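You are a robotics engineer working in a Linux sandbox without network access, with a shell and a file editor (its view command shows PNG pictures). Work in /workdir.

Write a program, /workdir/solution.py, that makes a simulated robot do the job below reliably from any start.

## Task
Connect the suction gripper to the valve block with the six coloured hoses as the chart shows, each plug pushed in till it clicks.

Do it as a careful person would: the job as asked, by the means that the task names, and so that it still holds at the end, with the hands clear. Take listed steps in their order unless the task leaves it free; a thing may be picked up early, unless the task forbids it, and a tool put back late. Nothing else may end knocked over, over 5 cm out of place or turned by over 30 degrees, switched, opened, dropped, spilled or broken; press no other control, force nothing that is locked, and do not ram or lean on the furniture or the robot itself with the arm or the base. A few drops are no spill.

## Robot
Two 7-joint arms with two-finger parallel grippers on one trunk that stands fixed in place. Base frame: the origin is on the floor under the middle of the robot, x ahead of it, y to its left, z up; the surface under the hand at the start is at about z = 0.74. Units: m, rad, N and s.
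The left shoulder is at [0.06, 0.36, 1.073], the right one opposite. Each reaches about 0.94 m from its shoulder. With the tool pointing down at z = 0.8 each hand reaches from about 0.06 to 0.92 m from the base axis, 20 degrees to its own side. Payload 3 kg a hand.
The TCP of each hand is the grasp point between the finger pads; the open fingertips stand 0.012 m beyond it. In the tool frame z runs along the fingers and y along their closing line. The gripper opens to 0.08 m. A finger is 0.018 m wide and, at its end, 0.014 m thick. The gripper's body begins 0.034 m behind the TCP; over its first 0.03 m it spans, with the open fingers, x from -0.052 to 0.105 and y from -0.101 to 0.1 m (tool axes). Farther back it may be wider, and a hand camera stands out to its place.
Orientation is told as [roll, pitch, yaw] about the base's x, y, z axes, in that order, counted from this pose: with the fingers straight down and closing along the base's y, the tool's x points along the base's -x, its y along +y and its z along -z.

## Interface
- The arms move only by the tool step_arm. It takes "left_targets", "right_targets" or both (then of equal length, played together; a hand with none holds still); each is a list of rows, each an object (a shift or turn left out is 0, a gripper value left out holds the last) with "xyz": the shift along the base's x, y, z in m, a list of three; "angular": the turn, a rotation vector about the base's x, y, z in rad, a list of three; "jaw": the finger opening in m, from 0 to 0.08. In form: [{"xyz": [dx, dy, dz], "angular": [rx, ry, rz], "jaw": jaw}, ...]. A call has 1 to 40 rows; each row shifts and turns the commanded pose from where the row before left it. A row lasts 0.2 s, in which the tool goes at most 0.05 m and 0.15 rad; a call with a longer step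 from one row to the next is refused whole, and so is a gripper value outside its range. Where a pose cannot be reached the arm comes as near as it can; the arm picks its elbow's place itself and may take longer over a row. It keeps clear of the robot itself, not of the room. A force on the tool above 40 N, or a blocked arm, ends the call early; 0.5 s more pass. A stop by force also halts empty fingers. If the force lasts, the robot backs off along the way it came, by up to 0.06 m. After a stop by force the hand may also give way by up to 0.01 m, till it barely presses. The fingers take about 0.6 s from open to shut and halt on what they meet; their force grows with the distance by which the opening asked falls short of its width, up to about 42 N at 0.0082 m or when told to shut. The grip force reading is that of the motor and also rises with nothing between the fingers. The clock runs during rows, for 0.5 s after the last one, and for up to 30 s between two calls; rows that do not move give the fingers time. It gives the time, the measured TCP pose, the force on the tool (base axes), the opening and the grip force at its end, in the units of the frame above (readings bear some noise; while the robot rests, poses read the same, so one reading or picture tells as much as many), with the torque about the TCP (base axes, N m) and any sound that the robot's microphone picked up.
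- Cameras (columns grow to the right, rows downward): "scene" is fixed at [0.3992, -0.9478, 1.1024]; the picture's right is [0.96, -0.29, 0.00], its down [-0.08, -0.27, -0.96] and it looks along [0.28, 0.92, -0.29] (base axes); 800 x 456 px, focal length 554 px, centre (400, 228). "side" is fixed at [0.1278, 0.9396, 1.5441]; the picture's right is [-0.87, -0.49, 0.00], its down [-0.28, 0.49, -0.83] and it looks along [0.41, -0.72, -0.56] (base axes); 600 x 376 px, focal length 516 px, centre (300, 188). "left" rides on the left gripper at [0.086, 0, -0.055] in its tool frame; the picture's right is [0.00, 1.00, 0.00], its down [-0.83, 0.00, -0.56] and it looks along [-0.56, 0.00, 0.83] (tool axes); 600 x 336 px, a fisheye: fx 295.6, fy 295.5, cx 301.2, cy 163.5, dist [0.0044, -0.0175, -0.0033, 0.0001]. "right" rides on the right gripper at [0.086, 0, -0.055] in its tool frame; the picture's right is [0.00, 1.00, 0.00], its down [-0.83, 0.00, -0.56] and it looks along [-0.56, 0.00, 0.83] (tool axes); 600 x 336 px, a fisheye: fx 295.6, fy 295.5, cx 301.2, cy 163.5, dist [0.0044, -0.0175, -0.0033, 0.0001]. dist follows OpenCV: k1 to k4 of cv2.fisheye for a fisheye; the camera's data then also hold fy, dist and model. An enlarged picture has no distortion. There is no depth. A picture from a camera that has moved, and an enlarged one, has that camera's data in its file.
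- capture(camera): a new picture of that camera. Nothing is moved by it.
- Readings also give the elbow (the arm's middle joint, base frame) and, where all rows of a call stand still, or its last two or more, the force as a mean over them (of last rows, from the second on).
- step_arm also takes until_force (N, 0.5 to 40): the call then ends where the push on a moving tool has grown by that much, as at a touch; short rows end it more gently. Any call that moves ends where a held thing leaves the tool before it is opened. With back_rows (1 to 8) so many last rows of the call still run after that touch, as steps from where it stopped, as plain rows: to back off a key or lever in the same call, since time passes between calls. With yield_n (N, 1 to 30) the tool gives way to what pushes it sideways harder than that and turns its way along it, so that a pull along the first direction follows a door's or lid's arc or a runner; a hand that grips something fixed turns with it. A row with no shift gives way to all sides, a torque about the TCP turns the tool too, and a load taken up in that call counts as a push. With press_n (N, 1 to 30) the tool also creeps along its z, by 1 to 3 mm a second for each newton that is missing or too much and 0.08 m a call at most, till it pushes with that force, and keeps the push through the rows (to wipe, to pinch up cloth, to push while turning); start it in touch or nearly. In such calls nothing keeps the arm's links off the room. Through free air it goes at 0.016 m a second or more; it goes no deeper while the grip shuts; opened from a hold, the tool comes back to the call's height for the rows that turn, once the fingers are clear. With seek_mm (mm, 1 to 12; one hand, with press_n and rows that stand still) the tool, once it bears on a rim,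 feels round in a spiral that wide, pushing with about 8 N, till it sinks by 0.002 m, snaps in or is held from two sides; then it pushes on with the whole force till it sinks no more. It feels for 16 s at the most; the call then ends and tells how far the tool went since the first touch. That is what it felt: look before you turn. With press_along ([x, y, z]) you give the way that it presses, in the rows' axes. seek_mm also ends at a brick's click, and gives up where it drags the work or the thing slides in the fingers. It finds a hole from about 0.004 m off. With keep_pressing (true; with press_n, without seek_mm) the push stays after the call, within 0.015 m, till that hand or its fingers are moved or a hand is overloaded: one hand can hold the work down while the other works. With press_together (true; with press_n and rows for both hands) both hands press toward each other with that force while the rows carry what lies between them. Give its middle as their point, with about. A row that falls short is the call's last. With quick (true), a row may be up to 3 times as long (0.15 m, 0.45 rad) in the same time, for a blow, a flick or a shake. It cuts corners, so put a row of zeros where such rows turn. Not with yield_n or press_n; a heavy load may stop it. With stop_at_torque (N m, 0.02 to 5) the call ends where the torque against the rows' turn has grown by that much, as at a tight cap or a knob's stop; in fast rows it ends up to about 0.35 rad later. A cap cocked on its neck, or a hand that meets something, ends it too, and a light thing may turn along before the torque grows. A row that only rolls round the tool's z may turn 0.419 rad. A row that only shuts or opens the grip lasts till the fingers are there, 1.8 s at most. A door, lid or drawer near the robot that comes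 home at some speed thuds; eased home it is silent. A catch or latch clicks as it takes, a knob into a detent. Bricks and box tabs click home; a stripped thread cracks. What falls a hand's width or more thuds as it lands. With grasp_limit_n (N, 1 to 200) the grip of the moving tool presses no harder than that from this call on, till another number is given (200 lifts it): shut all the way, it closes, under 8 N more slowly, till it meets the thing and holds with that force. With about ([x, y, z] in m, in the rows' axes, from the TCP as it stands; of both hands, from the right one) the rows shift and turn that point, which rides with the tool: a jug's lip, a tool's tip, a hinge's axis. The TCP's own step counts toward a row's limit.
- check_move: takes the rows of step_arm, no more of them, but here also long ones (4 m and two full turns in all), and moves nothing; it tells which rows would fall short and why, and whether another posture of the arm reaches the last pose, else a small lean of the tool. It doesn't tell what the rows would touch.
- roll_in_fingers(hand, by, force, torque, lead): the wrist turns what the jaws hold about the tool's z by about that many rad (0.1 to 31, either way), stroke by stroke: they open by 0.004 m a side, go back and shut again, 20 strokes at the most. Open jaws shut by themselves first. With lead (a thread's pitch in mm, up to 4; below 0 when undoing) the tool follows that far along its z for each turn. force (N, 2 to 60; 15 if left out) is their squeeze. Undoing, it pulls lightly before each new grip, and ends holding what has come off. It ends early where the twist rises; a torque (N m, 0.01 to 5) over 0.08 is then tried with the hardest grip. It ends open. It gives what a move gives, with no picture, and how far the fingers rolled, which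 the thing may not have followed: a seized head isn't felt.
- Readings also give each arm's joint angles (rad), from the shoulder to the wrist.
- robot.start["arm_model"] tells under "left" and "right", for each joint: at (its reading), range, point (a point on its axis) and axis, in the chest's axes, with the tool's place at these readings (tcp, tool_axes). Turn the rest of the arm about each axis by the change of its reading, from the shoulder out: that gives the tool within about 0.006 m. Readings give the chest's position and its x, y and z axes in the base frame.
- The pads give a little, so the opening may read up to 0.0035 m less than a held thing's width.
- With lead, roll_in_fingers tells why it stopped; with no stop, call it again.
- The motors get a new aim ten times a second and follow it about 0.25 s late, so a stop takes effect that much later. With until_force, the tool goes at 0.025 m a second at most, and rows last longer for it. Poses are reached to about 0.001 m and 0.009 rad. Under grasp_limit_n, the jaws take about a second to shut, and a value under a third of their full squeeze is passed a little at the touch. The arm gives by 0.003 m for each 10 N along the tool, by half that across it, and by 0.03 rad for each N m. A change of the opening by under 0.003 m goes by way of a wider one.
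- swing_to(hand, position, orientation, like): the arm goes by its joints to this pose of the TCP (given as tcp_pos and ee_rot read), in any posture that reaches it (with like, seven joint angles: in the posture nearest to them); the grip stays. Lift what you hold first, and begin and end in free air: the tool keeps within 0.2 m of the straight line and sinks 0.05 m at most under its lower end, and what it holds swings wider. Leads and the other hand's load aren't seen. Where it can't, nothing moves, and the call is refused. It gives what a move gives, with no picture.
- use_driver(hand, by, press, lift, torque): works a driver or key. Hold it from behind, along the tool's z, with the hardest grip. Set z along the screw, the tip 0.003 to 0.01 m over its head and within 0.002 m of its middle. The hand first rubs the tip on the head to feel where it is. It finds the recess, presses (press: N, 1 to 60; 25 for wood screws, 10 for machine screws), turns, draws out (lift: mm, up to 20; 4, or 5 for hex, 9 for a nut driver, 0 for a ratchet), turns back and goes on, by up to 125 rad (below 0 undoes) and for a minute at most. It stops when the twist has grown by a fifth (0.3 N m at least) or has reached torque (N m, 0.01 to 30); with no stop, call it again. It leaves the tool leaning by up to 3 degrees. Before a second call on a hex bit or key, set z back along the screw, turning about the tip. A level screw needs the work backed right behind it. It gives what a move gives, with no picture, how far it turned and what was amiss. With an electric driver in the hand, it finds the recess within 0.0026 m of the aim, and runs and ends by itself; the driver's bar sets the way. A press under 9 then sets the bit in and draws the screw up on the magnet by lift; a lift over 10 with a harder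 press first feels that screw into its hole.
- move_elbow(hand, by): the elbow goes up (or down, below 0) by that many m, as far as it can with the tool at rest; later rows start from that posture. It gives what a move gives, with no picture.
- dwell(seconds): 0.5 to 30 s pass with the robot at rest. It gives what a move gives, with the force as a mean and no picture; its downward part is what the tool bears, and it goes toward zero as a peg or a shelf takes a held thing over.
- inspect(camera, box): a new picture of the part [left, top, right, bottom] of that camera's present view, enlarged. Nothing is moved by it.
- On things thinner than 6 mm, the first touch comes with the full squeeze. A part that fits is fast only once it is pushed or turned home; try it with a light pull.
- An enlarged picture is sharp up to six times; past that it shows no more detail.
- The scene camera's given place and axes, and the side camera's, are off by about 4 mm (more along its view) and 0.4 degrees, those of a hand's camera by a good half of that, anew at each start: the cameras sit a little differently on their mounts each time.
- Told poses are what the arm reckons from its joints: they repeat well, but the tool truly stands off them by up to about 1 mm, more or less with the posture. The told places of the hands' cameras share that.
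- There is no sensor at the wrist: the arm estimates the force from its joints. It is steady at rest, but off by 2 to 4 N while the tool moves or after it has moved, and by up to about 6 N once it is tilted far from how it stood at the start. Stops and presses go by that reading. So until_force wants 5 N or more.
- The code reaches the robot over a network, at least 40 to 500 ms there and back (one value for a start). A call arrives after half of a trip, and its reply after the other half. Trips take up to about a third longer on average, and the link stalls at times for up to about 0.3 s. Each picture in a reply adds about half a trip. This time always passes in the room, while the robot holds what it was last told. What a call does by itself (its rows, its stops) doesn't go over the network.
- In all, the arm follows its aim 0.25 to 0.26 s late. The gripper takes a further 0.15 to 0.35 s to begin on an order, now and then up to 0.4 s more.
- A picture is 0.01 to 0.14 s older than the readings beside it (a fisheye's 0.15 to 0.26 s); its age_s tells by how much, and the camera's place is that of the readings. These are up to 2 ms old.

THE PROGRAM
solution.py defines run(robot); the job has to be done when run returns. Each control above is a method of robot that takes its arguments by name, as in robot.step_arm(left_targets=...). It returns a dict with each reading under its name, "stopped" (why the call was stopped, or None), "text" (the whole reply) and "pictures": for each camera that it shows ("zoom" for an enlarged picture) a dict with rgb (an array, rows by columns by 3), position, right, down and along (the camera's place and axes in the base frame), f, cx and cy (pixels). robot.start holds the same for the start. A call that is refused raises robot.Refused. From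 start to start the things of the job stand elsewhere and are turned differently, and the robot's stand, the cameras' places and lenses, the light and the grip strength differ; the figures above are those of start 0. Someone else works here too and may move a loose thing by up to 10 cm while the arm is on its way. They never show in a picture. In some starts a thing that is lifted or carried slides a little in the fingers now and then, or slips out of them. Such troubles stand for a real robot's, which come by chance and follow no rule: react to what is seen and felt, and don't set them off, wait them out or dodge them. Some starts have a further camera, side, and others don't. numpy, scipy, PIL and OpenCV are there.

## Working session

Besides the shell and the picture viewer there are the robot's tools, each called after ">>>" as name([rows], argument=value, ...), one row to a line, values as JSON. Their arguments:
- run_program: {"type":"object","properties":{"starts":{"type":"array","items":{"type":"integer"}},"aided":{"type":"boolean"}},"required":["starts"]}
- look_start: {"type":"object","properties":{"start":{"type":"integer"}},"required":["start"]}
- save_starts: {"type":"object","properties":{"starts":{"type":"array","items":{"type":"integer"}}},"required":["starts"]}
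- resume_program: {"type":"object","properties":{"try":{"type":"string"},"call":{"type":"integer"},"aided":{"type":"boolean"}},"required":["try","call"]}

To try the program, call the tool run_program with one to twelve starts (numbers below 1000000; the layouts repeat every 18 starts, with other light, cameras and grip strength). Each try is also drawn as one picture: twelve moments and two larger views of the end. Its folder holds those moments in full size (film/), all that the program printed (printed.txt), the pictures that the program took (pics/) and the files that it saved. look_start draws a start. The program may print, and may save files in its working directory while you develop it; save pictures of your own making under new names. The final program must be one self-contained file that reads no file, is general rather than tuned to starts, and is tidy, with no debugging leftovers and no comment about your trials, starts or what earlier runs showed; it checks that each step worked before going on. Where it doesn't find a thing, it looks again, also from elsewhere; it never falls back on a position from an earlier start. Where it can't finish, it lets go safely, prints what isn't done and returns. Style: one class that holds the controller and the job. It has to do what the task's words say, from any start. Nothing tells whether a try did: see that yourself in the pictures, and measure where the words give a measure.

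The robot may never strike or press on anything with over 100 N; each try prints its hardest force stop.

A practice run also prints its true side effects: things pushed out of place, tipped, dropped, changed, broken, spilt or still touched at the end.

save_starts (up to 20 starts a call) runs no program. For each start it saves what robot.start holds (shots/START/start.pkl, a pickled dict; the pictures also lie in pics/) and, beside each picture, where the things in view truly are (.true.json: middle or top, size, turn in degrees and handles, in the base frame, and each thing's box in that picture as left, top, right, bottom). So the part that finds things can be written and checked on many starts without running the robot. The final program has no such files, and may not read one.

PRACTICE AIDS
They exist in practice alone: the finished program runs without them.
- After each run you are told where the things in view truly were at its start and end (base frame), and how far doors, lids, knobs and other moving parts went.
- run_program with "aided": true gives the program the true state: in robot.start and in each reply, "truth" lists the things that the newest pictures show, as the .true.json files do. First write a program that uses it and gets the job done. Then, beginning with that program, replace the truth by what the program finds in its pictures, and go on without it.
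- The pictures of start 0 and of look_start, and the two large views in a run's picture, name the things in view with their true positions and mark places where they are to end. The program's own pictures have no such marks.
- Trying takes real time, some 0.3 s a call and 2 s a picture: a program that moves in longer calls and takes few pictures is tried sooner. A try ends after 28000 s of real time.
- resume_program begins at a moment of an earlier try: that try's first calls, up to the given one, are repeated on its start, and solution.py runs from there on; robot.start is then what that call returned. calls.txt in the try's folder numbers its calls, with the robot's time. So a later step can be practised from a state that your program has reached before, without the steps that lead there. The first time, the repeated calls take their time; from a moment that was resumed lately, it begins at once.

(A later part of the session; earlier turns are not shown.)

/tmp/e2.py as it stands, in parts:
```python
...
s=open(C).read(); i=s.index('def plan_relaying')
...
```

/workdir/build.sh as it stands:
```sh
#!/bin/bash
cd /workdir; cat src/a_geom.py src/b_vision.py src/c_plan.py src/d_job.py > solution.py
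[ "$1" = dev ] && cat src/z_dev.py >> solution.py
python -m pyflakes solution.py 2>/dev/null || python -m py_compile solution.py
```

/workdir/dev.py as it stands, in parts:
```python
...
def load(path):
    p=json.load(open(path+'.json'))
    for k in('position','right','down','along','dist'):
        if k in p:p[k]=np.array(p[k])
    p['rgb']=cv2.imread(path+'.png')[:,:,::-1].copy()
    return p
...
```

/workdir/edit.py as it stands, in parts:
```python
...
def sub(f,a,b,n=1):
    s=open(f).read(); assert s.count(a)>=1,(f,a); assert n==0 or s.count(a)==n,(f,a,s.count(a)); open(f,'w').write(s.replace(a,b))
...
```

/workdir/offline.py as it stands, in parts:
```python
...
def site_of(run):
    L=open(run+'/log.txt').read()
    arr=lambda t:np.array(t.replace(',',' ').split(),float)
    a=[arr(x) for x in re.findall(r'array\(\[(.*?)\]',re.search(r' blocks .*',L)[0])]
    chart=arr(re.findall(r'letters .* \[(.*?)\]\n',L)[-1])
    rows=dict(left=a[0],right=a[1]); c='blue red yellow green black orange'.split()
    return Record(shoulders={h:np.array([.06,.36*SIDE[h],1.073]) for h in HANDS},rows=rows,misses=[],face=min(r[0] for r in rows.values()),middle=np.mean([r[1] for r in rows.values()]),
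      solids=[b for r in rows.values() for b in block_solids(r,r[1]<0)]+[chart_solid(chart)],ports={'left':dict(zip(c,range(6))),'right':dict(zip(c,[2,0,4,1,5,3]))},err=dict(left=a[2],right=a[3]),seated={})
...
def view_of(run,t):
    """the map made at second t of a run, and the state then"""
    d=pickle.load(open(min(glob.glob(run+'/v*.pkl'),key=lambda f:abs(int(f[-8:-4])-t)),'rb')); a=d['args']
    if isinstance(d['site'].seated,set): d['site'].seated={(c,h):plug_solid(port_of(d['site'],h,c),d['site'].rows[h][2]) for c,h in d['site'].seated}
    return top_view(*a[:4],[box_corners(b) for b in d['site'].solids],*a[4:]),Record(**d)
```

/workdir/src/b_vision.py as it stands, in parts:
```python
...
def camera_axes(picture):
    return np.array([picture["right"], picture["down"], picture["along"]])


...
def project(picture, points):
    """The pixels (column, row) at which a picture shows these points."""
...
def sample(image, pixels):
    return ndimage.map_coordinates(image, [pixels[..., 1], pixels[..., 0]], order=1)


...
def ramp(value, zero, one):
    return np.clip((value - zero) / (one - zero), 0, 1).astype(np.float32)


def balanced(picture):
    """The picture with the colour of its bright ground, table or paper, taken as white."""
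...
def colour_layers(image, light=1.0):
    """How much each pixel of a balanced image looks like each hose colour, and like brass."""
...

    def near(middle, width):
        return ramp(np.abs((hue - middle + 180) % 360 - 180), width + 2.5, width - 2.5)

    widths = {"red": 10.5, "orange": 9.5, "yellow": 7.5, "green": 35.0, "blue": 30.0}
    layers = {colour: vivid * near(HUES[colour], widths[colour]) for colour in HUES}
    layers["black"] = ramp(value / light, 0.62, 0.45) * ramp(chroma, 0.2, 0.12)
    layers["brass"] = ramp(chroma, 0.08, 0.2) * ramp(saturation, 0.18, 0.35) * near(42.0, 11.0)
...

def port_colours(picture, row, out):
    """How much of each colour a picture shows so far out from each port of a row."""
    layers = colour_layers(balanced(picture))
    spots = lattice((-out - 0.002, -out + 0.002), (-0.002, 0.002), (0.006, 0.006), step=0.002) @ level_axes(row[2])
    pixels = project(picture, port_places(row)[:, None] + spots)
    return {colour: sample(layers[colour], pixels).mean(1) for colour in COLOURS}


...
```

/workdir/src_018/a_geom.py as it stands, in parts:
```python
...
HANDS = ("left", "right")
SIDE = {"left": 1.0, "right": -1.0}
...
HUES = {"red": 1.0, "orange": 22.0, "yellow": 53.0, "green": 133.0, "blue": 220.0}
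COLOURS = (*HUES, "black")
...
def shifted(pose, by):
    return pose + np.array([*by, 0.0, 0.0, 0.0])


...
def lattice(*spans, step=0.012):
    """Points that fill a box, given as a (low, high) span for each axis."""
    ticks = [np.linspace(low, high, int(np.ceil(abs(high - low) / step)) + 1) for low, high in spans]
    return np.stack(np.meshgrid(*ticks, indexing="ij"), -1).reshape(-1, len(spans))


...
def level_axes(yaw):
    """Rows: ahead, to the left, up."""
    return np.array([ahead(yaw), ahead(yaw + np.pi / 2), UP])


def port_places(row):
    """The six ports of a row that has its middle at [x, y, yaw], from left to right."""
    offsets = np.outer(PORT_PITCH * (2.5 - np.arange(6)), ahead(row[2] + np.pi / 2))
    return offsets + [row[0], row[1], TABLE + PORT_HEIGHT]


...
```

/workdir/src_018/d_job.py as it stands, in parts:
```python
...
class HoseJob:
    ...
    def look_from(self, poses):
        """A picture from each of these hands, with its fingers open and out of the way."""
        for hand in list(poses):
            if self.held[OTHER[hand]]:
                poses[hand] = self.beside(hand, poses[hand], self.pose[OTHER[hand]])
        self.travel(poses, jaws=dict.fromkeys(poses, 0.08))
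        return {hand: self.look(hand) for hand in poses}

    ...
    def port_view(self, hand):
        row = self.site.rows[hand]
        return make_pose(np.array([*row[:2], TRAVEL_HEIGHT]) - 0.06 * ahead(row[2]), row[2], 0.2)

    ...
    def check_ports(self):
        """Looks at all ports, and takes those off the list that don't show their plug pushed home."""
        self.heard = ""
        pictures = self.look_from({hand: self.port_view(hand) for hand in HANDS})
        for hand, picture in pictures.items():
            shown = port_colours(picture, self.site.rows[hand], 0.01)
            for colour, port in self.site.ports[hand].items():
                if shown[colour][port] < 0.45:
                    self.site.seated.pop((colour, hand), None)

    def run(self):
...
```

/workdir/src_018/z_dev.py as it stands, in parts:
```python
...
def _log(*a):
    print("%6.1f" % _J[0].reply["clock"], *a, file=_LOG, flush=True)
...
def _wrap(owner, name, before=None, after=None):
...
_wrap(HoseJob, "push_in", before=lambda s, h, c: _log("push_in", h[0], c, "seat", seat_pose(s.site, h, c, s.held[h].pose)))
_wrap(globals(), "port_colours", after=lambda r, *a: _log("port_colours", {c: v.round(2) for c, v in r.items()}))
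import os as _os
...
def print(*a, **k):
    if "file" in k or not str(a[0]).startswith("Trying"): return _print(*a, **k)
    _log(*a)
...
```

```bash
cd /workdir && python - <<'E'
exec(open('offline.py').read())
run='runs/018_start203'
site=site_of(run)
p=dev.load(run+'/pics/222_right')
p['position']=p['position']+site.err['right']@camera_axes(p)
row=site.rows['right']
im=cv2.resize(p['rgb'],None,fx=3,fy=3,interpolation=cv2.INTER_CUBIC)
out=0.01
spots = lattice((-out - 0.002, -out + 0.002), (-0.002, 0.002), (0.006, 0.006), step=0.002) @ level_axes(row[2])
px=project(p, port_places(row)[:, None] + spots)
for q in px.reshape(-1,2): cv2.circle(im,tuple(int(v) for v in (q+.5)*3),1,(255,255,255),-1)
cv2.imwrite('v/a.png',im[150:850,300:1500,::-1])
b=balanced(p); hsv=cv2.cvtColor(b,cv2.COLOR_RGB2HSV)
for k in range(6): print(k,[sample(hsv[...,i],px[k]).round(2) for i in range(3)])
E
```

```text
0 [array([37.73, 38.22, 38.74, 37.48, 37.85, 38.82, 36.41, 37.54, 38.07],
      dtype=float32), array([0.53, 0.54, 0.55, 0.51, 0.53, 0.55, 0.46, 0.52, 0.57],
      dtype=float32), array([0.49, 0.5 , 0.44, 0.39, 0.45, 0.5 , 0.29, 0.36, 0.47],
      dtype=float32)]
1 [array([133.24, 133.44, 131.88, 129.81, 129.6 , 126.21, 120.12, 121.01,
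       115.17], dtype=float32), array([0.72, 0.7 , 0.65, 0.67, 0.65, 0.6 , 0.6 , 0.59, 0.56],
      dtype=float32), array([0.73, 0.78, 0.78, 0.7 , 0.74, 0.74, 0.63, 0.69, 0.68],
      dtype=float32)]
2 [array([217.53, 217.39, 217.74, 218.87, 218.51, 219.11, 221.59, 220.96,
       222.  ], dtype=float32), array([0.8 , 0.79, 0.77, 0.75, 0.75, 0.72, 0.66, 0.68, 0.63],
      dtype=float32), array([0.97, 1.01, 1.01, 0.9 , 0.95, 0.94, 0.78, 0.84, 0.82],
      dtype=float32)]
3 [array([30.64, 32.79, 33.69, 29.8 , 31.67, 32.51, 29.15, 30.46, 31.01],
      dtype=float32), array([0.89, 0.85, 0.81, 0.87, 0.85, 0.81, 0.86, 0.84, 0.81],
      dtype=float32), array([1.  , 1.  , 1.  , 0.99, 1.  , 1.  , 0.93, 0.97, 0.96],
      dtype=float32)]
4 [array([55.78, 58.45, 60.57, 54.51, 56.88, 58.22, 52.2 , 54.09, 54.54],
      dtype=float32), array([0.9 , 0.9 , 0.86, 0.88, 0.88, 0.84, 0.85, 0.85, 0.83],
      dtype=float32), array([1.  , 1.  , 1.01, 1.  , 1.  , 1.  , 0.95, 0.98, 0.97],
      dtype=float32)]
5 [array([19.44,  7.37, 17.86, 26.  , 19.4 , 25.03, 29.92, 29.12, 30.97],
      dtype=float32), array([0.24, 0.15, 0.2 , 0.42, 0.32, 0.41, 0.6 , 0.55, 0.61],
      dtype=float32), array([0.17, 0.18, 0.18, 0.19, 0.19, 0.2 , 0.23, 0.23, 0.25],
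      dtype=float32)]
```

View /workdir/v/a.png

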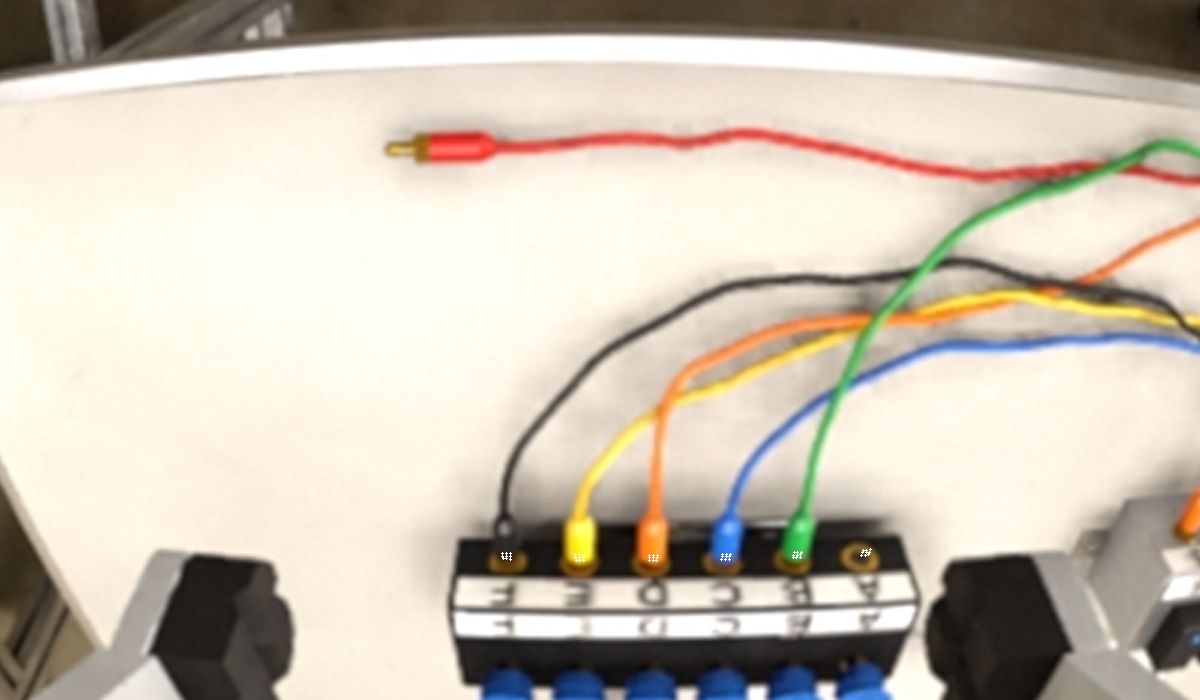

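```bash
cd /workdir && python - <<'E'
import json,glob
for f in sorted(glob.glob('runs/018_start203/pics/*_right.json')):
    j=json.load(open(f)); print(f[-14:], [round(x,3) for x in j['position']], {k:v for k,v in j.items() if k in('clock','age_s')})
E
```

```text
000_right.json [0.42, -0.145, 1.119] {'age_s': 0.176}
003_right.json [0.423, -0.249, 1.089] {'age_s': 0.193}
007_right.json [0.614, -0.253, 0.926] {'age_s': 0.168}
010_right.json [0.522, -0.218, 1.052] {'age_s': 0.179}
013_right.json [0.523, -0.22, 1.052] {'age_s': 0.193}
017_right.json [0.412, -0.298, 1.089] {'age_s': 0.169}
020_right.json [0.706, -0.359, 0.915] {'age_s': 0.187}
037_right.json [0.411, -0.299, 1.089] {'age_s': 0.193}
040_right.json [0.657, -0.373, 0.844] {'age_s': 0.196}
079_right.json [0.412, -0.298, 1.088] {'age_s': 0.195}
090_right.json [0.413, -0.298, 1.088] {'age_s': 0.169}
093_right.json [0.688, 0.022, 0.861] {'age_s': 0.187}
117_right.json [0.412, -0.298, 1.088] {'age_s': 0.177}
120_right.json [0.666, -0.274, 0.842] {'age_s': 0.172}
155_right.json [0.412, -0.297, 1.088] {'age_s': 0.184}
166_right.json [0.412, -0.297, 1.088] {'age_s': 0.196}
169_right.json [0.642, -0.109, 0.861] {'age_s': 0.197}
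191_right.json [0.412, -0.298, 1.089] {'age_s': 0.183}
200_right.json [0.608, -0.319, 0.844] {'age_s': 0.169}
222_right.json [0.413, -0.298, 1.088] {'age_s': 0.168}
231_right.json [0.555, -0.257, 0.843] {'age_s': 0.194}
252_right.json [0.618, -0.253, 0.925] {'age_s': 0.193}
256_right.json [0.412, -0.298, 1.088] {'age_s': 0.183}
265_right.json [0.412, -0.298, 1.088] {'age_s': 0.193}
271_right.json [0.413, -0.297, 1.088] {'age_s': 0.193}
282_right.json [0.413, -0.297, 1.088] {'age_s': 0.175}
285_right.json [0.413, -0.297, 1.088] {'age_s': 0.194}
287_right.json [0.606, 0.047, 0.861] {'age_s': 0.176}
310_right.json [0.618, -0.253, 0.926] {'age_s': 0.186}
```

```bash
cd /workdir && python - <<'E'
exec(open('offline.py').read())
run='runs/018_start203'
site=site_of(run)
p=dev.load(run+'/pics/252_right')
p['position']=p['position']+site.err['right']@camera_axes(p)
row=site.rows['right']
im=cv2.resize(p['rgb'],None,fx=3,fy=3,interpolation=cv2.INTER_CUBIC)
out=0.01
spots = lattice((-out - 0.002, -out + 0.002), (-0.002, 0.002), (0.006, 0.006), step=0.002) @ level_axes(row[2])
px=project(p, port_places(row)[:, None] + spots)
for q in px.reshape(-1,2): cv2.circle(im,tuple(int(v) for v in (q+.5)*3),1,(255,255,255),-1)
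cv2.imwrite('v/a.png',im[50:750,300:1500,::-1])
b=balanced(p); hsv=cv2.cvtColor(b,cv2.COLOR_RGB2HSV)
for k in range(6): print(k,[sample(hsv[...,i],px[k]).round(2).tolist() for i in range(3)])
E
```

```text
0 [[2.319999933242798, 2.8299999237060547, 3.059999942779541, 2.549999952316284, 2.7899999618530273, 3.859999895095825, 7.699999809265137, 6.099999904632568, 7.849999904632568], [0.8199999928474426, 0.8199999928474426, 0.8199999928474426, 0.8299999833106995, 0.8199999928474426, 0.8399999737739563, 0.8199999928474426, 0.8199999928474426, 0.8199999928474426], [0.9300000071525574, 0.9700000286102295, 0.9900000095367432, 0.9100000262260437, 0.9700000286102295, 0.9800000190734863, 0.7799999713897705, 0.8600000143051147, 0.8999999761581421]]
1 [[134.3800048828125, 135.3300018310547, 135.50999450683594, 134.5800018310547, 134.99000549316406, 135.24000549316406, 124.43000030517578, 129.97000122070312, 128.55999755859375], [0.7599999904632568, 0.7400000095367432, 0.7599999904632568, 0.7599999904632568, 0.75, 0.7400000095367432, 0.6200000047683716, 0.6499999761581421, 0.6299999952316284], [0.699999988079071, 0.7599999904632568, 0.800000011920929, 0.699999988079071, 0.7599999904632568, 0.8100000023841858, 0.6100000143051147, 0.7099999785423279, 0.7400000095367432]]
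2 [[218.1699981689453, 217.89999389648438, 216.9600067138672, 218.58999633789062, 217.57000732421875, 217.22999572753906, 223.39999389648438, 220.19000244140625, 220.05999755859375], [0.8299999833106995, 0.8100000023841858, 0.8199999928474426, 0.8100000023841858, 0.8100000023841858, 0.8199999928474426, 0.6499999761581421, 0.7300000190734863, 0.7200000286102295], [0.9399999976158142, 0.9900000095367432, 1.0499999523162842, 0.9300000071525574, 1.0, 1.0499999523162842, 0.75, 0.9100000262260437, 0.9300000071525574]]
3 [[30.959999084472656, 32.38999938964844, 34.33000183105469, 30.479999542236328, 32.4900016784668, 34.5099983215332, 28.90999984741211, 31.5, 32.81999969482422], [0.9200000166893005, 0.8899999856948853, 0.8700000047683716, 0.9200000166893005, 0.8899999856948853, 0.8700000047683716, 0.8700000047683716, 0.8600000143051147, 0.8399999737739563], [1.0, 1.0, 1.0, 1.0, 1.0, 1.0, 0.9599999785423279, 0.9900000095367432, 0.9900000095367432]]
4 [[55.540000915527344, 58.31999969482422, 61.08000183105469, 54.939998626708984, 58.66999816894531, 60.61000061035156, 52.31999969482422, 57.08000183105469, 57.59000015258789], [0.9200000166893005, 0.9200000166893005, 0.9100000262260437, 0.9100000262260437, 0.9200000166893005, 0.9100000262260437, 0.8600000143051147, 0.8600000143051147, 0.8600000143051147], [1.0, 1.0, 1.0199999809265137, 1.0, 1.0, 1.0099999904632568, 0.949999988079071, 1.0, 1.0]]
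5 [[28.530000686645508, 166.50999450683594, 273.6400146484375, 27.0, 16.020000457763672, 289.760009765625, 31.15999984741211, 26.239999771118164, 28.719999313354492], [0.07999999821186066, 0.019999999552965164, 0.05000000074505806, 0.1599999964237213, 0.05000000074505806, 0.05000000074505806, 0.47999998927116394, 0.3499999940395355, 0.3400000035762787], [0.17000000178813934, 0.17000000178813934, 0.18000000715255737, 0.18000000715255737, 0.1599999964237213, 0.17000000178813934, 0.20999999344348907, 0.18000000715255737, 0.20000000298023224]]
```

View /workdir/v/a.png

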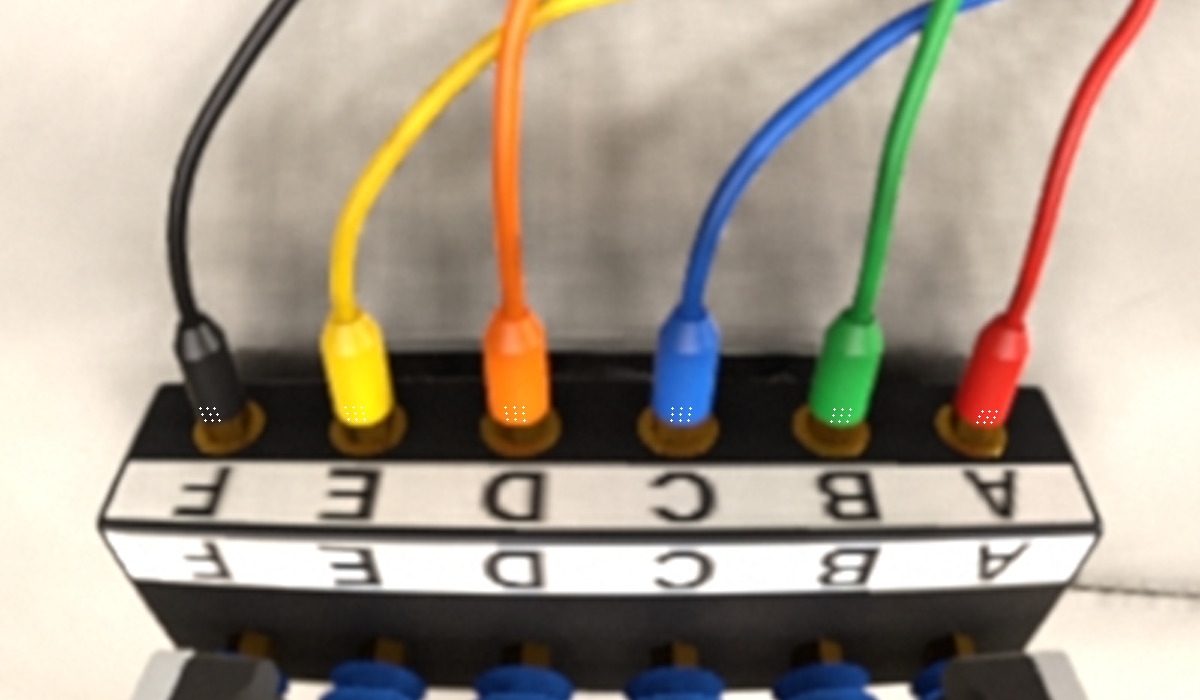

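```bash
cd /workdir && cat > v/hues.py <<'E'
exec(open('offline.py').read())
import json
for run in sorted(glob.glob('runs/01[2478]_start*')):
    try: site=site_of(run)
    except Exception as e: continue
    out=[]
    for h in HANDS:
        F=[f for f in sorted(glob.glob(run+'/pics/*_%s.json'%h)) if abs(json.load(open(f))['position'][2]-.9255)<.004 and abs(json.load(open(f))['position'][1]-site.rows[h][1])<.01]
        if len(F)<2: continue
        for f in F[1:][-2:][:1]:
            p=dev.load(f[:-5]); p['position']=p['position']+site.err[h]@camera_axes(p); row=site.rows[h]
            spots = lattice((-0.012, -0.008), (-0.002, 0.002), (0.006, 0.006), step=0.002) @ level_axes(row[2])
            px=project(p, port_places(row)[:, None] + spots); hsv=cv2.cvtColor(balanced(p),cv2.COLOR_RGB2HSV)
            sh=port_colours(p,row,0.01)
            for c in 'red','orange','yellow':
                k=site.ports[h][c]; v=[np.median(sample(hsv[...,i],px[k])) for i in range(3)]
                out.append('%s%s %4.1f %.2f %.2f r%3d [%.1f]'%(h[0],c[0],*v,np.median(sample(p['rgb'][...,0].astype(float),px[k])),sh[c][k]))
    print(run[5:].replace('_start','/').ljust(7),' | '.join(o for o in out if o[1]!='r'), ' R',[o[3:7] for o in out if o[1]=='r'])
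E
python v/hues.py
```

```text
012/1   lo 25.4 0.94 1.12 r203 [1.0] | ly 49.6 0.96 1.08 r196 [1.0] | ro 27.3 0.94 1.12 r216 [1.0] | ry 51.7 0.97 1.08 r209 [1.0]  R [' 3.1', ' 3.3']
012/10  lo 25.0 0.92 1.06 r195 [1.0] | ly 50.0 0.94 1.05 r191 [1.0] | ro 26.2 0.94 1.13 r203 [1.0] | ry 50.4 0.95 1.07 r192 [1.0]  R [' 2.5', ' 2.7']
012/16  lo 25.3 0.92 1.07 r221 [1.0] | ly 49.9 0.93 1.05 r216 [1.0] | ro 27.8 0.94 1.17 r215 [1.0] | ry 51.7 0.96 1.14 r210 [1.0]  R [' 3.0', ' 3.4']
012/17  lo 25.0 0.89 1.07 r217 [1.0] | ly 50.1 0.93 1.05 r213 [1.0] | ro 26.2 0.93 1.11 r223 [1.0] | ry 50.5 0.94 1.08 r217 [1.0]  R [' 2.8', ' 2.6']
012/3   lo 27.6 0.93 1.04 r214 [1.0] | ly 51.4 0.95 1.03 r213 [1.0] | ro 27.2 0.92 1.11 r250 [1.0] | ry 51.0 0.95 1.09 r248 [1.0]  R [' 3.5', ' 3.1']
012/4     R []
012/7   lo 25.3 0.94 1.09 r229 [1.0] | ly 50.2 0.95 1.11 r235 [1.0] | ro 26.2 0.94 1.23 r215 [1.0] | ry 50.5 0.95 1.20 r211 [1.0]  R [' 2.8', ' 3.2']
012/9   lo 28.8 0.84 1.05 r222 [1.0] | ly 52.8 0.86 1.04 r220 [1.0] | ro 28.5 0.91 1.10 r205 [1.0] | ry 52.7 0.92 1.08 r201 [1.0]  R [' 3.0', ' 2.5']
014/108 lo 25.5 0.94 1.09 r172 [1.0] | ly 50.2 0.96 1.10 r174 [1.0] | ro 25.9 0.94 1.17 r218 [1.0] | ry 50.8 0.94 1.14 r212 [1.0]  R [' 3.4', ' 3.8']
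014/109 lo 25.0 0.93 1.10 r185 [1.0] | ly 50.4 0.93 1.10 r185 [1.0] | ro 25.2 0.94 1.18 r194 [1.0] | ry 50.3 0.95 1.13 r186 [1.0]  R [' 2.5', ' 2.2']
014/110 lo 26.4 0.91 1.16 r214 [1.0] | ly 50.8 0.93 1.11 r203 [1.0] | ro 26.7 0.92 1.19 r203 [1.0] | ry 50.8 0.93 1.21 r206 [1.0]  R [' 3.1', ' 2.5']
014/112 lo 28.8 0.88 1.04 r242 [1.0] | ly 53.0 0.86 1.03 r240 [1.0] | ro 29.0 0.87 1.12 r247 [1.0] | ry 53.6 0.90 1.12 r245 [1.0]  R [' 3.8', ' 3.6']
014/113 lo 27.1 0.88 1.03 r225 [1.0] | ly 51.0 0.92 1.03 r225 [1.0] | ro 28.4 0.91 1.09 r246 [1.0] | ry 51.9 0.93 1.07 r242 [1.0]  R [' 2.8', ' 2.9']
014/114 lo 24.9 0.91 1.10 r204 [1.0] | ly 50.3 0.93 1.13 r210 [1.0] | ro 25.0 0.93 1.17 r188 [1.0] | ry 50.1 0.94 1.14 r183 [1.0]  R [' 2.0', ' 2.0']
014/116 lo 26.3 0.90 1.06 r208 [1.0] | ly 51.1 0.94 1.03 r202 [1.0] | ro 25.8 0.93 1.17 r215 [1.0] | ry 50.3 0.95 1.13 r207 [1.0]  R [' 3.1', ' 2.9']
014/119 lo 26.5 0.89 1.11 r214 [1.0] | ly 50.6 0.94 1.10 r211 [1.0] | ro 25.8 0.92 1.18 r228 [1.0] | ry 50.3 0.95 1.15 r221 [1.0]  R [' 2.8', ' 2.2']
014/120 lo 26.0 0.93 1.06 r224 [1.0] | ly 50.8 0.92 1.08 r228 [1.0] | ro 27.3 0.92 1.12 r239 [1.0] | ry 51.3 0.94 1.09 r232 [1.0]  R [' 2.9', ' 3.0']
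014/121 lo 25.1 0.95 1.07 r156 [1.0] | ly 50.2 0.96 1.06 r155 [1.0] | ro 24.6 0.95 1.16 r173 [1.0] | ry 49.6 0.96 1.11 r166 [1.0]  R [' 3.2', ' 3.1']
014/122 lo 24.5 0.93 1.04 r182 [1.0] | ly 49.7 0.94 1.02 r180 [1.0] | ro 25.6 0.94 1.17 r194 [1.0] | ry 49.8 0.95 1.12 r186 [1.0]  R [' 2.6', ' 2.9']
014/123 lo 25.5 0.93 1.15 r218 [1.0] | ly 49.6 0.95 1.10 r208 [1.0] | ro 26.0 0.93 1.21 r220 [1.0] | ry 50.7 0.94 1.16 r211 [1.0]  R [' 3.1', ' 3.0']
017/504 lo 34.3 0.27 0.45 r 74 [0.0] | ly 49.1 0.92 1.14 r189 [1.0] | ro 37.8 0.36 0.21 r 34 [0.0] | ry 49.9 0.93 1.26 r207 [1.0]  R ['35.6', '38.9']
017/505 lo 27.8 0.91 1.07 r233 [1.0] | ly 51.7 0.91 1.06 r231 [1.0] | ro 29.4 0.86 1.09 r246 [0.9] | ry 53.2 0.91 1.07 r241 [1.0]  R ['36.9', '38.8']
017/506 lo 26.7 0.91 1.02 r239 [1.0] | ly 51.5 0.94 1.07 r251 [1.0] | ro 30.2 0.92 1.04 r254 [0.8] | ry 53.8 0.93 1.05 r255 [1.0]  R ['35.6', '38.5']
017/507 lo 28.7 0.87 1.01 r246 [1.0] | ly 52.7 0.89 1.05 r254 [1.0] | ro 29.7 0.89 1.08 r228 [0.9] | ry 53.4 0.92 1.08 r227 [1.0]  R ['34.3', '38.1']
017/511 lo 26.2 0.92 1.05 r233 [1.0] | ly 51.1 0.93 1.09 r242 [1.0] | ro 25.4 0.92 1.19 r213 [1.0] | ry 50.5 0.94 1.18 r213 [1.0]  R ['38.3', '37.3']
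017/513 lo 26.1 0.93 1.10 r216 [1.0] | ly 50.4 0.95 1.08 r213 [1.0] | ro 27.4 0.93 1.13 r213 [1.0] | ry 51.0 0.93 1.09 r204 [1.0]  R ['38.4', '39.1']
017/514 lo 24.7 0.93 1.07 r186 [1.0] | ly 50.1 0.93 1.12 r195 [1.0] | ro 24.8 0.94 1.19 r184 [1.0] | ry 49.8 0.95 1.14 r176 [1.0]  R [' 2.5', ' 2.0']
017/521 lo 25.7 0.92 1.09 r213 [1.0] | ly 50.0 0.93 1.07 r209 [1.0] | ro 25.9 0.91 1.18 r243 [1.0] | ry 50.0 0.92 1.13 r233 [1.0]  R [' 2.0', ' 2.0']
018/200 lo 25.1 0.94 1.16 r234 [1.0] | ly 50.7 0.95 1.15 r231 [1.0] | ro 26.1 0.94 1.16 r225 [1.0] | ry 51.1 0.97 1.18 r228 [1.0]  R ['38.0', '38.9']
018/201 lo 25.0 0.92 1.13 r228 [1.0] | ly 49.8 0.93 1.09 r220 [1.0] | ro 26.4 0.94 1.14 r196 [1.0] | ry 50.4 0.95 1.10 r189 [1.0]  R [' 2.5', ' 2.6']
018/202 lo 25.7 0.94 1.02 r185 [1.0] | ly 49.8 0.95 1.03 r187 [1.0] | ro 25.2 0.94 1.12 r201 [1.0] | ry 49.9 0.94 1.09 r198 [1.0]  R [' 2.3', ' 2.6']
018/203 lo 29.2 0.89 1.06 r254 [0.9] | ly 53.5 0.91 1.06 r254 [1.0] | ro 32.4 0.87 1.00 r255 [0.4] | ry 57.6 0.91 1.00 r255 [0.8]  R [' 2.8', ' 3.1']
018/204 lo 27.1 0.93 1.08 r222 [1.0] | ly 50.8 0.94 1.07 r220 [1.0] | ro 26.4 0.94 1.19 r198 [1.0] | ry 50.5 0.95 1.15 r192 [1.0]  R [' 2.8', ' 3.4']
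018/205 lo 26.1 0.92 1.08 r205 [1.0] | ly 50.7 0.93 1.09 r208 [1.0] | ro 28.3 0.91 1.11 r254 [1.0] | ry 52.4 0.94 1.11 r255 [1.0]  R [' 3.0', ' 2.4']
018/206 lo 25.3 0.94 1.08 r196 [1.0] | ly 49.7 0.95 1.05 r193 [1.0] | ro 25.7 0.94 1.18 r210 [1.0] | ry 50.2 0.95 1.14 r204 [1.0]  R [' 2.6', ' 2.6']
018/207   R []
018/208 lo 26.0 0.92 1.05 r213 [1.0] | ly 50.8 0.94 1.04 r211 [1.0] | ro 26.0 0.94 1.13 r218 [1.0] | ry 50.5 0.94 1.10 r213 [1.0]  R [' 3.0', ' 2.9']
018/209 lo 24.9 0.93 1.15 r200 [1.0] | ly 49.6 0.94 1.04 r181 [1.0] | ro 25.1 0.94 1.24 r183 [1.0] | ry 50.2 0.95 1.17 r173 [1.0]  R [' 3.2', ' 3.1']
018/210 lo 25.3 0.92 1.07 r206 [1.0] | ly 50.1 0.95 1.08 r209 [1.0] | ro 26.5 0.94 1.16 r224 [1.0] | ry 50.8 0.95 1.15 r221 [1.0]  R [' 2.7', ' 3.0']
018/211 lo 27.6 0.92 1.03 r218 [1.0] | ly 51.4 0.92 1.04 r219 [1.0] | ro 28.9 0.87 1.06 r212 [1.0] | ry 53.7 0.87 1.08 r216 [1.0]  R [' 3.2', ' 3.9']
```

```bash
cd /workdir && cat > v/hues2.py <<'E'
exec(open('offline.py').read())
import json
def pc(p,row,out,up):
    layers = colour_layers(balanced(p)); val=balanced(p).max(2)
    spots = lattice((-out - 0.002, -out + 0.002), (-0.002, 0.002), (up, up), step=0.002) @ level_axes(row[2])
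    pixels = project(p, port_places(row)[:, None] + spots)
    return {colour: sample(layers[colour], pixels).mean(1) for colour in COLOURS}, sample(val,pixels).mean(1)
res={}
for run in sorted(glob.glob('runs/01[48]_start*')):
    try: site=site_of(run)
    except Exception as e: continue
    for h in HANDS:
        F=[f for f in sorted(glob.glob(run+'/pics/*_%s.json'%h)) if abs(json.load(open(f))['position'][2]-.9255)<.004 and abs(json.load(open(f))['position'][1]-site.rows[h][1])<.01]
        if len(F)<2: continue
        for name,f in (('empty',F[0]),('full',F[-1])):
            p=dev.load(f[:-5]); p['position']=p['position']+site.err[h]@camera_axes(p); row=site.rows[h]
            for out in 0.01,0.026,0.03,0.034:
                sh,val=pc(p,row,out,0.006 if out<.031 else .003)
                res.setdefault((name,h,out,'black'),[]).append(sh['black'][site.ports[h]['black']])
                res.setdefault((name,h,out,'value'),[]).append(val[site.ports[h]['black']])
                res.setdefault((name,h,out,'others'),[]).append((min if name=='full' else max)(sh[c][site.ports[h][c]] for c in HUES))
for k in sorted(res): print(k, np.percentile(res[k],[0,10,50,90,100]).round(2))
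E
python v/hues2.py
```

```text
('empty', 'left', 0.01, 'black') [0.37 0.41 0.55 0.74 0.81]
('empty', 'left', 0.01, 'others') [0.   0.   0.01 0.04 0.05]
('empty', 'left', 0.01, 'value') [0.32 0.33 0.38 0.42 0.43]
('empty', 'left', 0.026, 'black') [0.54 0.58 0.84 0.99 1.  ]
('empty', 'left', 0.026, 'others') [0. 0. 0. 0. 0.]
('empty', 'left', 0.026, 'value') [0.4  0.43 0.48 0.52 0.53]
('empty', 'left', 0.03, 'black') [0.72 0.77 0.98 1.   1.  ]
('empty', 'left', 0.03, 'others') [0. 0. 0. 0. 0.]
('empty', 'left', 0.03, 'value') [0.38 0.4  0.45 0.49 0.5 ]
('empty', 'left', 0.034, 'black') [0.01 0.02 0.16 0.5  0.73]
('empty', 'left', 0.034, 'others') [0. 0. 0. 0. 0.]
('empty', 'left', 0.034, 'value') [0.5  0.53 0.6  0.66 0.67]
('empty', 'right', 0.01, 'black') [0.3  0.32 0.36 0.41 0.44]
('empty', 'right', 0.01, 'others') [0.   0.   0.   0.01 0.06]
('empty', 'right', 0.01, 'value') [0.27 0.29 0.34 0.37 0.42]
('empty', 'right', 0.026, 'black') [0.   0.05 0.19 0.38 0.48]
('empty', 'right', 0.026, 'others') [0. 0. 0. 0. 0.]
('empty', 'right', 0.026, 'value') [0.54 0.56 0.62 0.68 0.74]
('empty', 'right', 0.03, 'black') [0.   0.   0.03 0.11 0.18]
('empty', 'right', 0.03, 'others') [0. 0. 0. 0. 0.]
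('empty', 'right', 0.03, 'value') [0.61 0.65 0.69 0.76 0.81]
('empty', 'right', 0.034, 'black') [0.   0.   0.   0.05 0.92]
('empty', 'right', 0.034, 'others') [0.   0.   0.   0.   0.01]
('empty', 'right', 0.034, 'value') [0.26 0.68 0.81 0.86 0.92]
('full', 'left', 0.01, 'black') [0.91 0.97 1.   1.   1.  ]
('full', 'left', 0.01, 'others') [0.87 0.95 1.   1.   1.  ]
('full', 'left', 0.01, 'value') [0.1  0.12 0.14 0.16 0.19]
('full', 'left', 0.026, 'black') [1. 1. 1. 1. 1.]
('full', 'left', 0.026, 'others') [0.88 0.89 0.97 1.   1.  ]
('full', 'left', 0.026, 'value') [0.1  0.13 0.16 0.19 0.22]
('full', 'left', 0.03, 'black') [1. 1. 1. 1. 1.]
('full', 'left', 0.03, 'others') [0.71 0.78 0.9  0.96 0.98]
('full', 'left', 0.03, 'value') [0.22 0.23 0.26 0.29 0.32]
('full', 'left', 0.034, 'black') [0.97 1.   1.   1.   1.  ]
('full', 'left', 0.034, 'others') [0.48 0.49 0.63 0.78 0.81]
('full', 'left', 0.034, 'value') [0.1  0.14 0.17 0.2  0.21]
('full', 'right', 0.01, 'black') [0.94 0.95 1.   1.   1.  ]
('full', 'right', 0.01, 'others') [0.97 0.98 1.   1.   1.  ]
('full', 'right', 0.01, 'value') [0.12 0.13 0.15 0.17 0.18]
('full', 'right', 0.026, 'black') [0.93 0.98 1.   1.   1.  ]
('full', 'right', 0.026, 'others') [0.97 1.   1.   1.   1.  ]
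('full', 'right', 0.026, 'value') [0.14 0.16 0.2  0.23 0.26]
('full', 'right', 0.03, 'black') [0.77 0.87 0.97 1.   1.  ]
('full', 'right', 0.03, 'others') [0.84 0.91 0.98 1.   1.  ]
('full', 'right', 0.03, 'value') [0.26 0.28 0.33 0.37 0.4 ]
('full', 'right', 0.034, 'black') [0.9  0.95 0.98 1.   1.  ]
('full', 'right', 0.034, 'others') [0.39 0.59 0.73 0.84 0.86]
('full', 'right', 0.034, 'value') [0.18 0.19 0.24 0.27 0.31]
```

```bash
cd /workdir && cat edit.py && python - <<'E'
exec(open('edit.py').read())
sub(B,'''    def near(middle, width):
        return ramp(np.abs((hue - middle + 180) % 360 - 180), width + 2.5, width - 2.5)

    widths = {"red": 10.5, "orange": 9.5, "yellow": 7.5, "green": 35.0, "blue": 30.0}
    layers = {colour: vivid * near(HUES[colour], widths[colour]) for colour in HUES}
''','''    glare = 3.0 * ramp(value / light, 0.8, 0.95) * ramp(saturation, 0.6, 0.75)  # strong light raises the hue

    def near(middle, width):
        return ramp(np.abs((hue - middle + 180) % 360 - 180), width + 2.5, width - 2.5)

    widths = {"red": 10.5, "orange": 9.5, "yellow": 7.5, "green": 35.0, "blue": 30.0}
    layers = {colour: vivid * near(HUES[colour] + glare, widths[colour] + glare) for colour in HUES}
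''')
sub(B,'''def port_colours(picture, row, out):
    """How much of each colour a picture shows so far out from each port of a row."""
    layers = colour_layers(balanced(picture))
    spots = lattice((-out - 0.002, -out + 0.002), (-0.002, 0.002), (0.006, 0.006), step=0.002) @ level_axes(row[2])
    pixels = project(picture, port_places(row)[:, None] + spots)
    return {colour: sample(layers[colour], pixels).mean(1) for colour in COLOURS}
''','''def plugs_shown(picture, row, ports):
    """By colour, how well a picture shows the plug right at its port, where it is once it has clicked home."""
    image = balanced(picture)
    layers = {**colour_layers(image), "black": ramp(image.max(2), 0.29, 0.21)}
    spots = lattice((-0.012, -0.008), (-0.002, 0.002), (0.006, 0.006), step=0.002) @ level_axes(row[2])
    pixels = project(picture, port_places(row)[:, None] + spots)
    return {colour: sample(layers[colour], pixels[port]).mean() for colour, port in ports.items()}
''')
sub(D,'''        """Looks at all ports, and takes those off the list that don't show their plug pushed home."""
        self.heard = ""
        pictures = self.look_from({hand: self.port_view(hand) for hand in HANDS})
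        for hand, picture in pictures.items():
            shown = port_colours(picture, self.site.rows[hand], 0.01)
            for colour, port in self.site.ports[hand].items():
                if shown[colour][port] < 0.45:
                    self.site.seated.pop((colour, hand), None)
''','''        """Looks at all ports, and takes a plug off the list if neither of two views shows it pushed home."""
        site, self.heard = self.site, ""
        doubted = list(site.seated)
        for aside in 0.0, 0.04:
            poses = {hand: shifted(self.port_view(hand), [0, SIDE[hand] * aside, 0]) for hand in HANDS}
            shown = {hand: plugs_shown(picture, site.rows[hand], site.ports[hand])
                     for hand, picture in self.look_from(poses).items()}
            doubted = [(colour, hand) for colour, hand in doubted if shown[hand][colour] < 0.6]
            if not doubted:
                return
        for plug in doubted:
            del site.seated[plug]
''')
sub(Z,'''_wrap(globals(), "port_colours", after=lambda r, *a: _log("port_colours", {c: v.round(2) for c, v in r.items()}))''','''_wrap(globals(), "plugs_shown", after=lambda r, *a: _log("plugs_shown", {c: round(float(v), 2) for c, v in r.items()}))''')
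E
cat > v/hues3.py <<'E'
exec(open('offline.py').read())
import json
res={}
for run in sorted(glob.glob('runs/01[0248]_start*')):
    try: site=site_of(run)
    except Exception as e: continue
    ok='All six' in open(run+'/printed.txt').read()
    for h in HANDS:
        F=[f for f in sorted(glob.glob(run+'/pics/*_%s.json'%h)) if abs(json.load(open(f))['position'][2]-.9255)<.004 and abs(json.load(open(f))['position'][1]-site.rows[h][1])<.01]
        if len(F)<2 or not ok: continue
        for name,f in (('empty',F[0]),('full',F[-1]))+((('full',F[1]),) if '203' in run else ()):
            p=dev.load(f[:-5]); p['position']=p['position']+site.err[h]@camera_axes(p); row=site.rows[h]
            for c,v in plugs_shown(p,row,site.ports[h]).items(): res.setdefault((name,h,c),[]).append(v)
            if name=='empty':
                for k in range(6): res.setdefault((name,h,'anyblack'),[]).append(plugs_shown(p,row,{'black':k})['black'])
for k in sorted(res): print(k, len(res[k]), np.percentile(res[k],[0,10,50,90,100]).round(2))
E
python v/hues3.py
```

```text
A,B,C,D,Z=('/workdir/src/%s.py'%x for x in ('a_geom','b_vision','c_plan','d_job','z_dev'))
def sub(f,a,b,n=1):
    s=open(f).read(); assert s.count(a)>=1,(f,a); assert n==0 or s.count(a)==n,(f,a,s.count(a)); open(f,'w').write(s.replace(a,b))
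def cut(f,a,b,new):
    s=open(f).read(); i=s.index(a); j=s.index(b,i); open(f,'w').write(s[:i]+new+s[j:])
('empty', 'left', 'anyblack') 186 [0.01 0.06 0.18 0.32 0.56]
('empty', 'left', 'black') 31 [0.13 0.15 0.19 0.22 0.24]
('empty', 'left', 'blue') 31 [0. 0. 0. 0. 0.]
('empty', 'left', 'green') 31 [0. 0. 0. 0. 0.]
('empty', 'left', 'orange') 31 [0.   0.   0.   0.04 0.05]
('empty', 'left', 'red') 31 [0. 0. 0. 0. 0.]
('empty', 'left', 'yellow') 31 [0. 0. 0. 0. 0.]
('empty', 'right', 'anyblack') 186 [0.14 0.24 0.39 0.61 0.81]
('empty', 'right', 'black') 31 [0.15 0.22 0.32 0.39 0.42]
('empty', 'right', 'blue') 31 [0. 0. 0. 0. 0.]
('empty', 'right', 'green') 31 [0. 0. 0. 0. 0.]
('empty', 'right', 'orange') 31 [0.   0.   0.   0.01 0.07]
('empty', 'right', 'red') 31 [0. 0. 0. 0. 0.]
('empty', 'right', 'yellow') 31 [0. 0. 0. 0. 0.]
('full', 'left', 'black') 32 [0.91 0.99 1.   1.   1.  ]
('full', 'left', 'blue') 32 [1. 1. 1. 1. 1.]
('full', 'left', 'green') 32 [0.95 1.   1.   1.   1.  ]
('full', 'left', 'orange') 32 [1. 1. 1. 1. 1.]
('full', 'left', 'red') 32 [0.92 0.98 1.   1.   1.  ]
('full', 'left', 'yellow') 32 [1. 1. 1. 1. 1.]
('full', 'right', 'black') 32 [0.93 0.96 1.   1.   1.  ]
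('full', 'right', 'blue') 32 [0.99 1.   1.   1.   1.  ]
('full', 'right', 'green') 32 [0.99 1.   1.   1.   1.  ]
('full', 'right', 'orange') 32 [1. 1. 1. 1. 1.]
('full', 'right', 'red') 32 [0.96 0.98 1.   1.   1.  ]
('full', 'right', 'yellow') 32 [0.99 1.   1.   1.   1.  ]
```

```bash
cd /workdir && sed -i 's/shown\[hand\]\[colour\] < 0.6\]/shown[hand][colour] < 0.7]/' src/d_job.py && cat > v/cmp.py <<'E'
exec(open('offline.py').read())
new=colour_layers
old_ns={}; exec(open('src_018/a_geom.py').read()+open('src_018/b_vision.py').read(),old_ns)
old=old_ns['colour_layers']
for run in sys.argv[1:]:
    for f in sorted(glob.glob(run+'/v*.pkl')):
        t=int(f[-8:-4]); R=[]
        for fn in old,new:
            colour_layers=fn
            v,d=view_of(run,t)
            R.append({c:[(tuple(p.middle.round(3)),round(p.clarity,2)) for p in v.plugs[c] if p.clarity>1.0] for c in ('red','orange','yellow')})
        for c in R[0]:
            a,b=[[x[1] for x in r[c]] for r in R]
            if len(a)!=len(b) or np.abs(np.subtract(a,b)).max(initial=0)>0.03: print(run[-3:],t,'close' if v.step<.001 else 'map',c,np.array(a),np.array(b))
E
(python v/cmp.py runs/018_start203 > v/c1.txt & python v/cmp.py runs/018_start205 > v/c2.txt & python v/cmp.py runs/018_start211 > v/c3.txt & python v/cmp.py runs/018_start201 > v/c4.txt; wait); cat v/c[1-4].txt
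```

```text
203 18 map orange [1.6  1.23] [1.59 1.35 1.04]
203 18 map yellow [1.31 1.07] [1.31 1.17]
203 57 map orange [1.56 1.34 1.02] [1.58 1.41 1.02]
203 57 map yellow [1.2  1.16] [1.26 1.16]
203 78 map orange [1.46 1.24 1.05] [1.48 1.27 1.06]
203 130 map orange [1.48 1.28] [1.49 1.45 1.08]
203 130 map yellow [1.37 1.24] [1.37 1.3 ]
203 153 map yellow [1.43] [1.47]
203 203 map orange [1.29 1.25] [1.4  1.39]
203 226 map orange [1.54 1.18 1.02] [1.56 1.18 1.02 1.  ]
203 278 map orange [1.29 1.24 1.03] [1.38 1.27 1.03]
203 299 map orange [1.43] [1.46]
203 476 map red [] [1.01]
203 496 map red [] [1.01]
203 508 map orange [1.44] [1.53]
203 529 map orange [1.1] [1.19]
205 63 map orange [1.62 1.44] [1.61 1.48]
205 216 map orange [1.64 1.5 ] [1.64 1.55]
205 216 map yellow [1.53 1.2 ] [1.53 1.24]
205 240 map orange [1.35 1.06] [1.48 1.06]
205 240 map yellow [] [1.08]
205 245 map orange [1.46 1.08] [1.52 1.08]
205 281 map orange [1.45] [1.52]
205 281 map yellow [1.3] [1.45]
205 492 map orange [1.53] [1.58]
205 500 close orange [1.57] [1.54]
211 45 map orange [1.59 1.36] [1.59 1.3 ]
211 296 map orange [1.6  1.51] [1.6  1.56]
201 18 map yellow [1.37 1.2 ] [1.48 1.2 ]
201 44 map orange [1.45 1.22 1.19 1.06] [1.45 1.21 1.18 1.03]
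201 49 map orange [1.46 1.25 1.08 1.04] [1.46 1.22 1.05 1.02]
201 168 map orange [1.45 1.04] [1.58 1.04 1.01]
201 200 map orange [1.41 1.08] [1.62 1.08]
201 210 map orange [1.52 1.09] [1.54 1.06]
201 263 map orange [1.06 1.01] [1.02]
```

```bash
cd /workdir && awk 'length>120{print FILENAME": "FNR}' src/[a-d]*.py; rm -rf src_019; cp -r src src_019; ./build.sh dev
```

```text
(no output)
```

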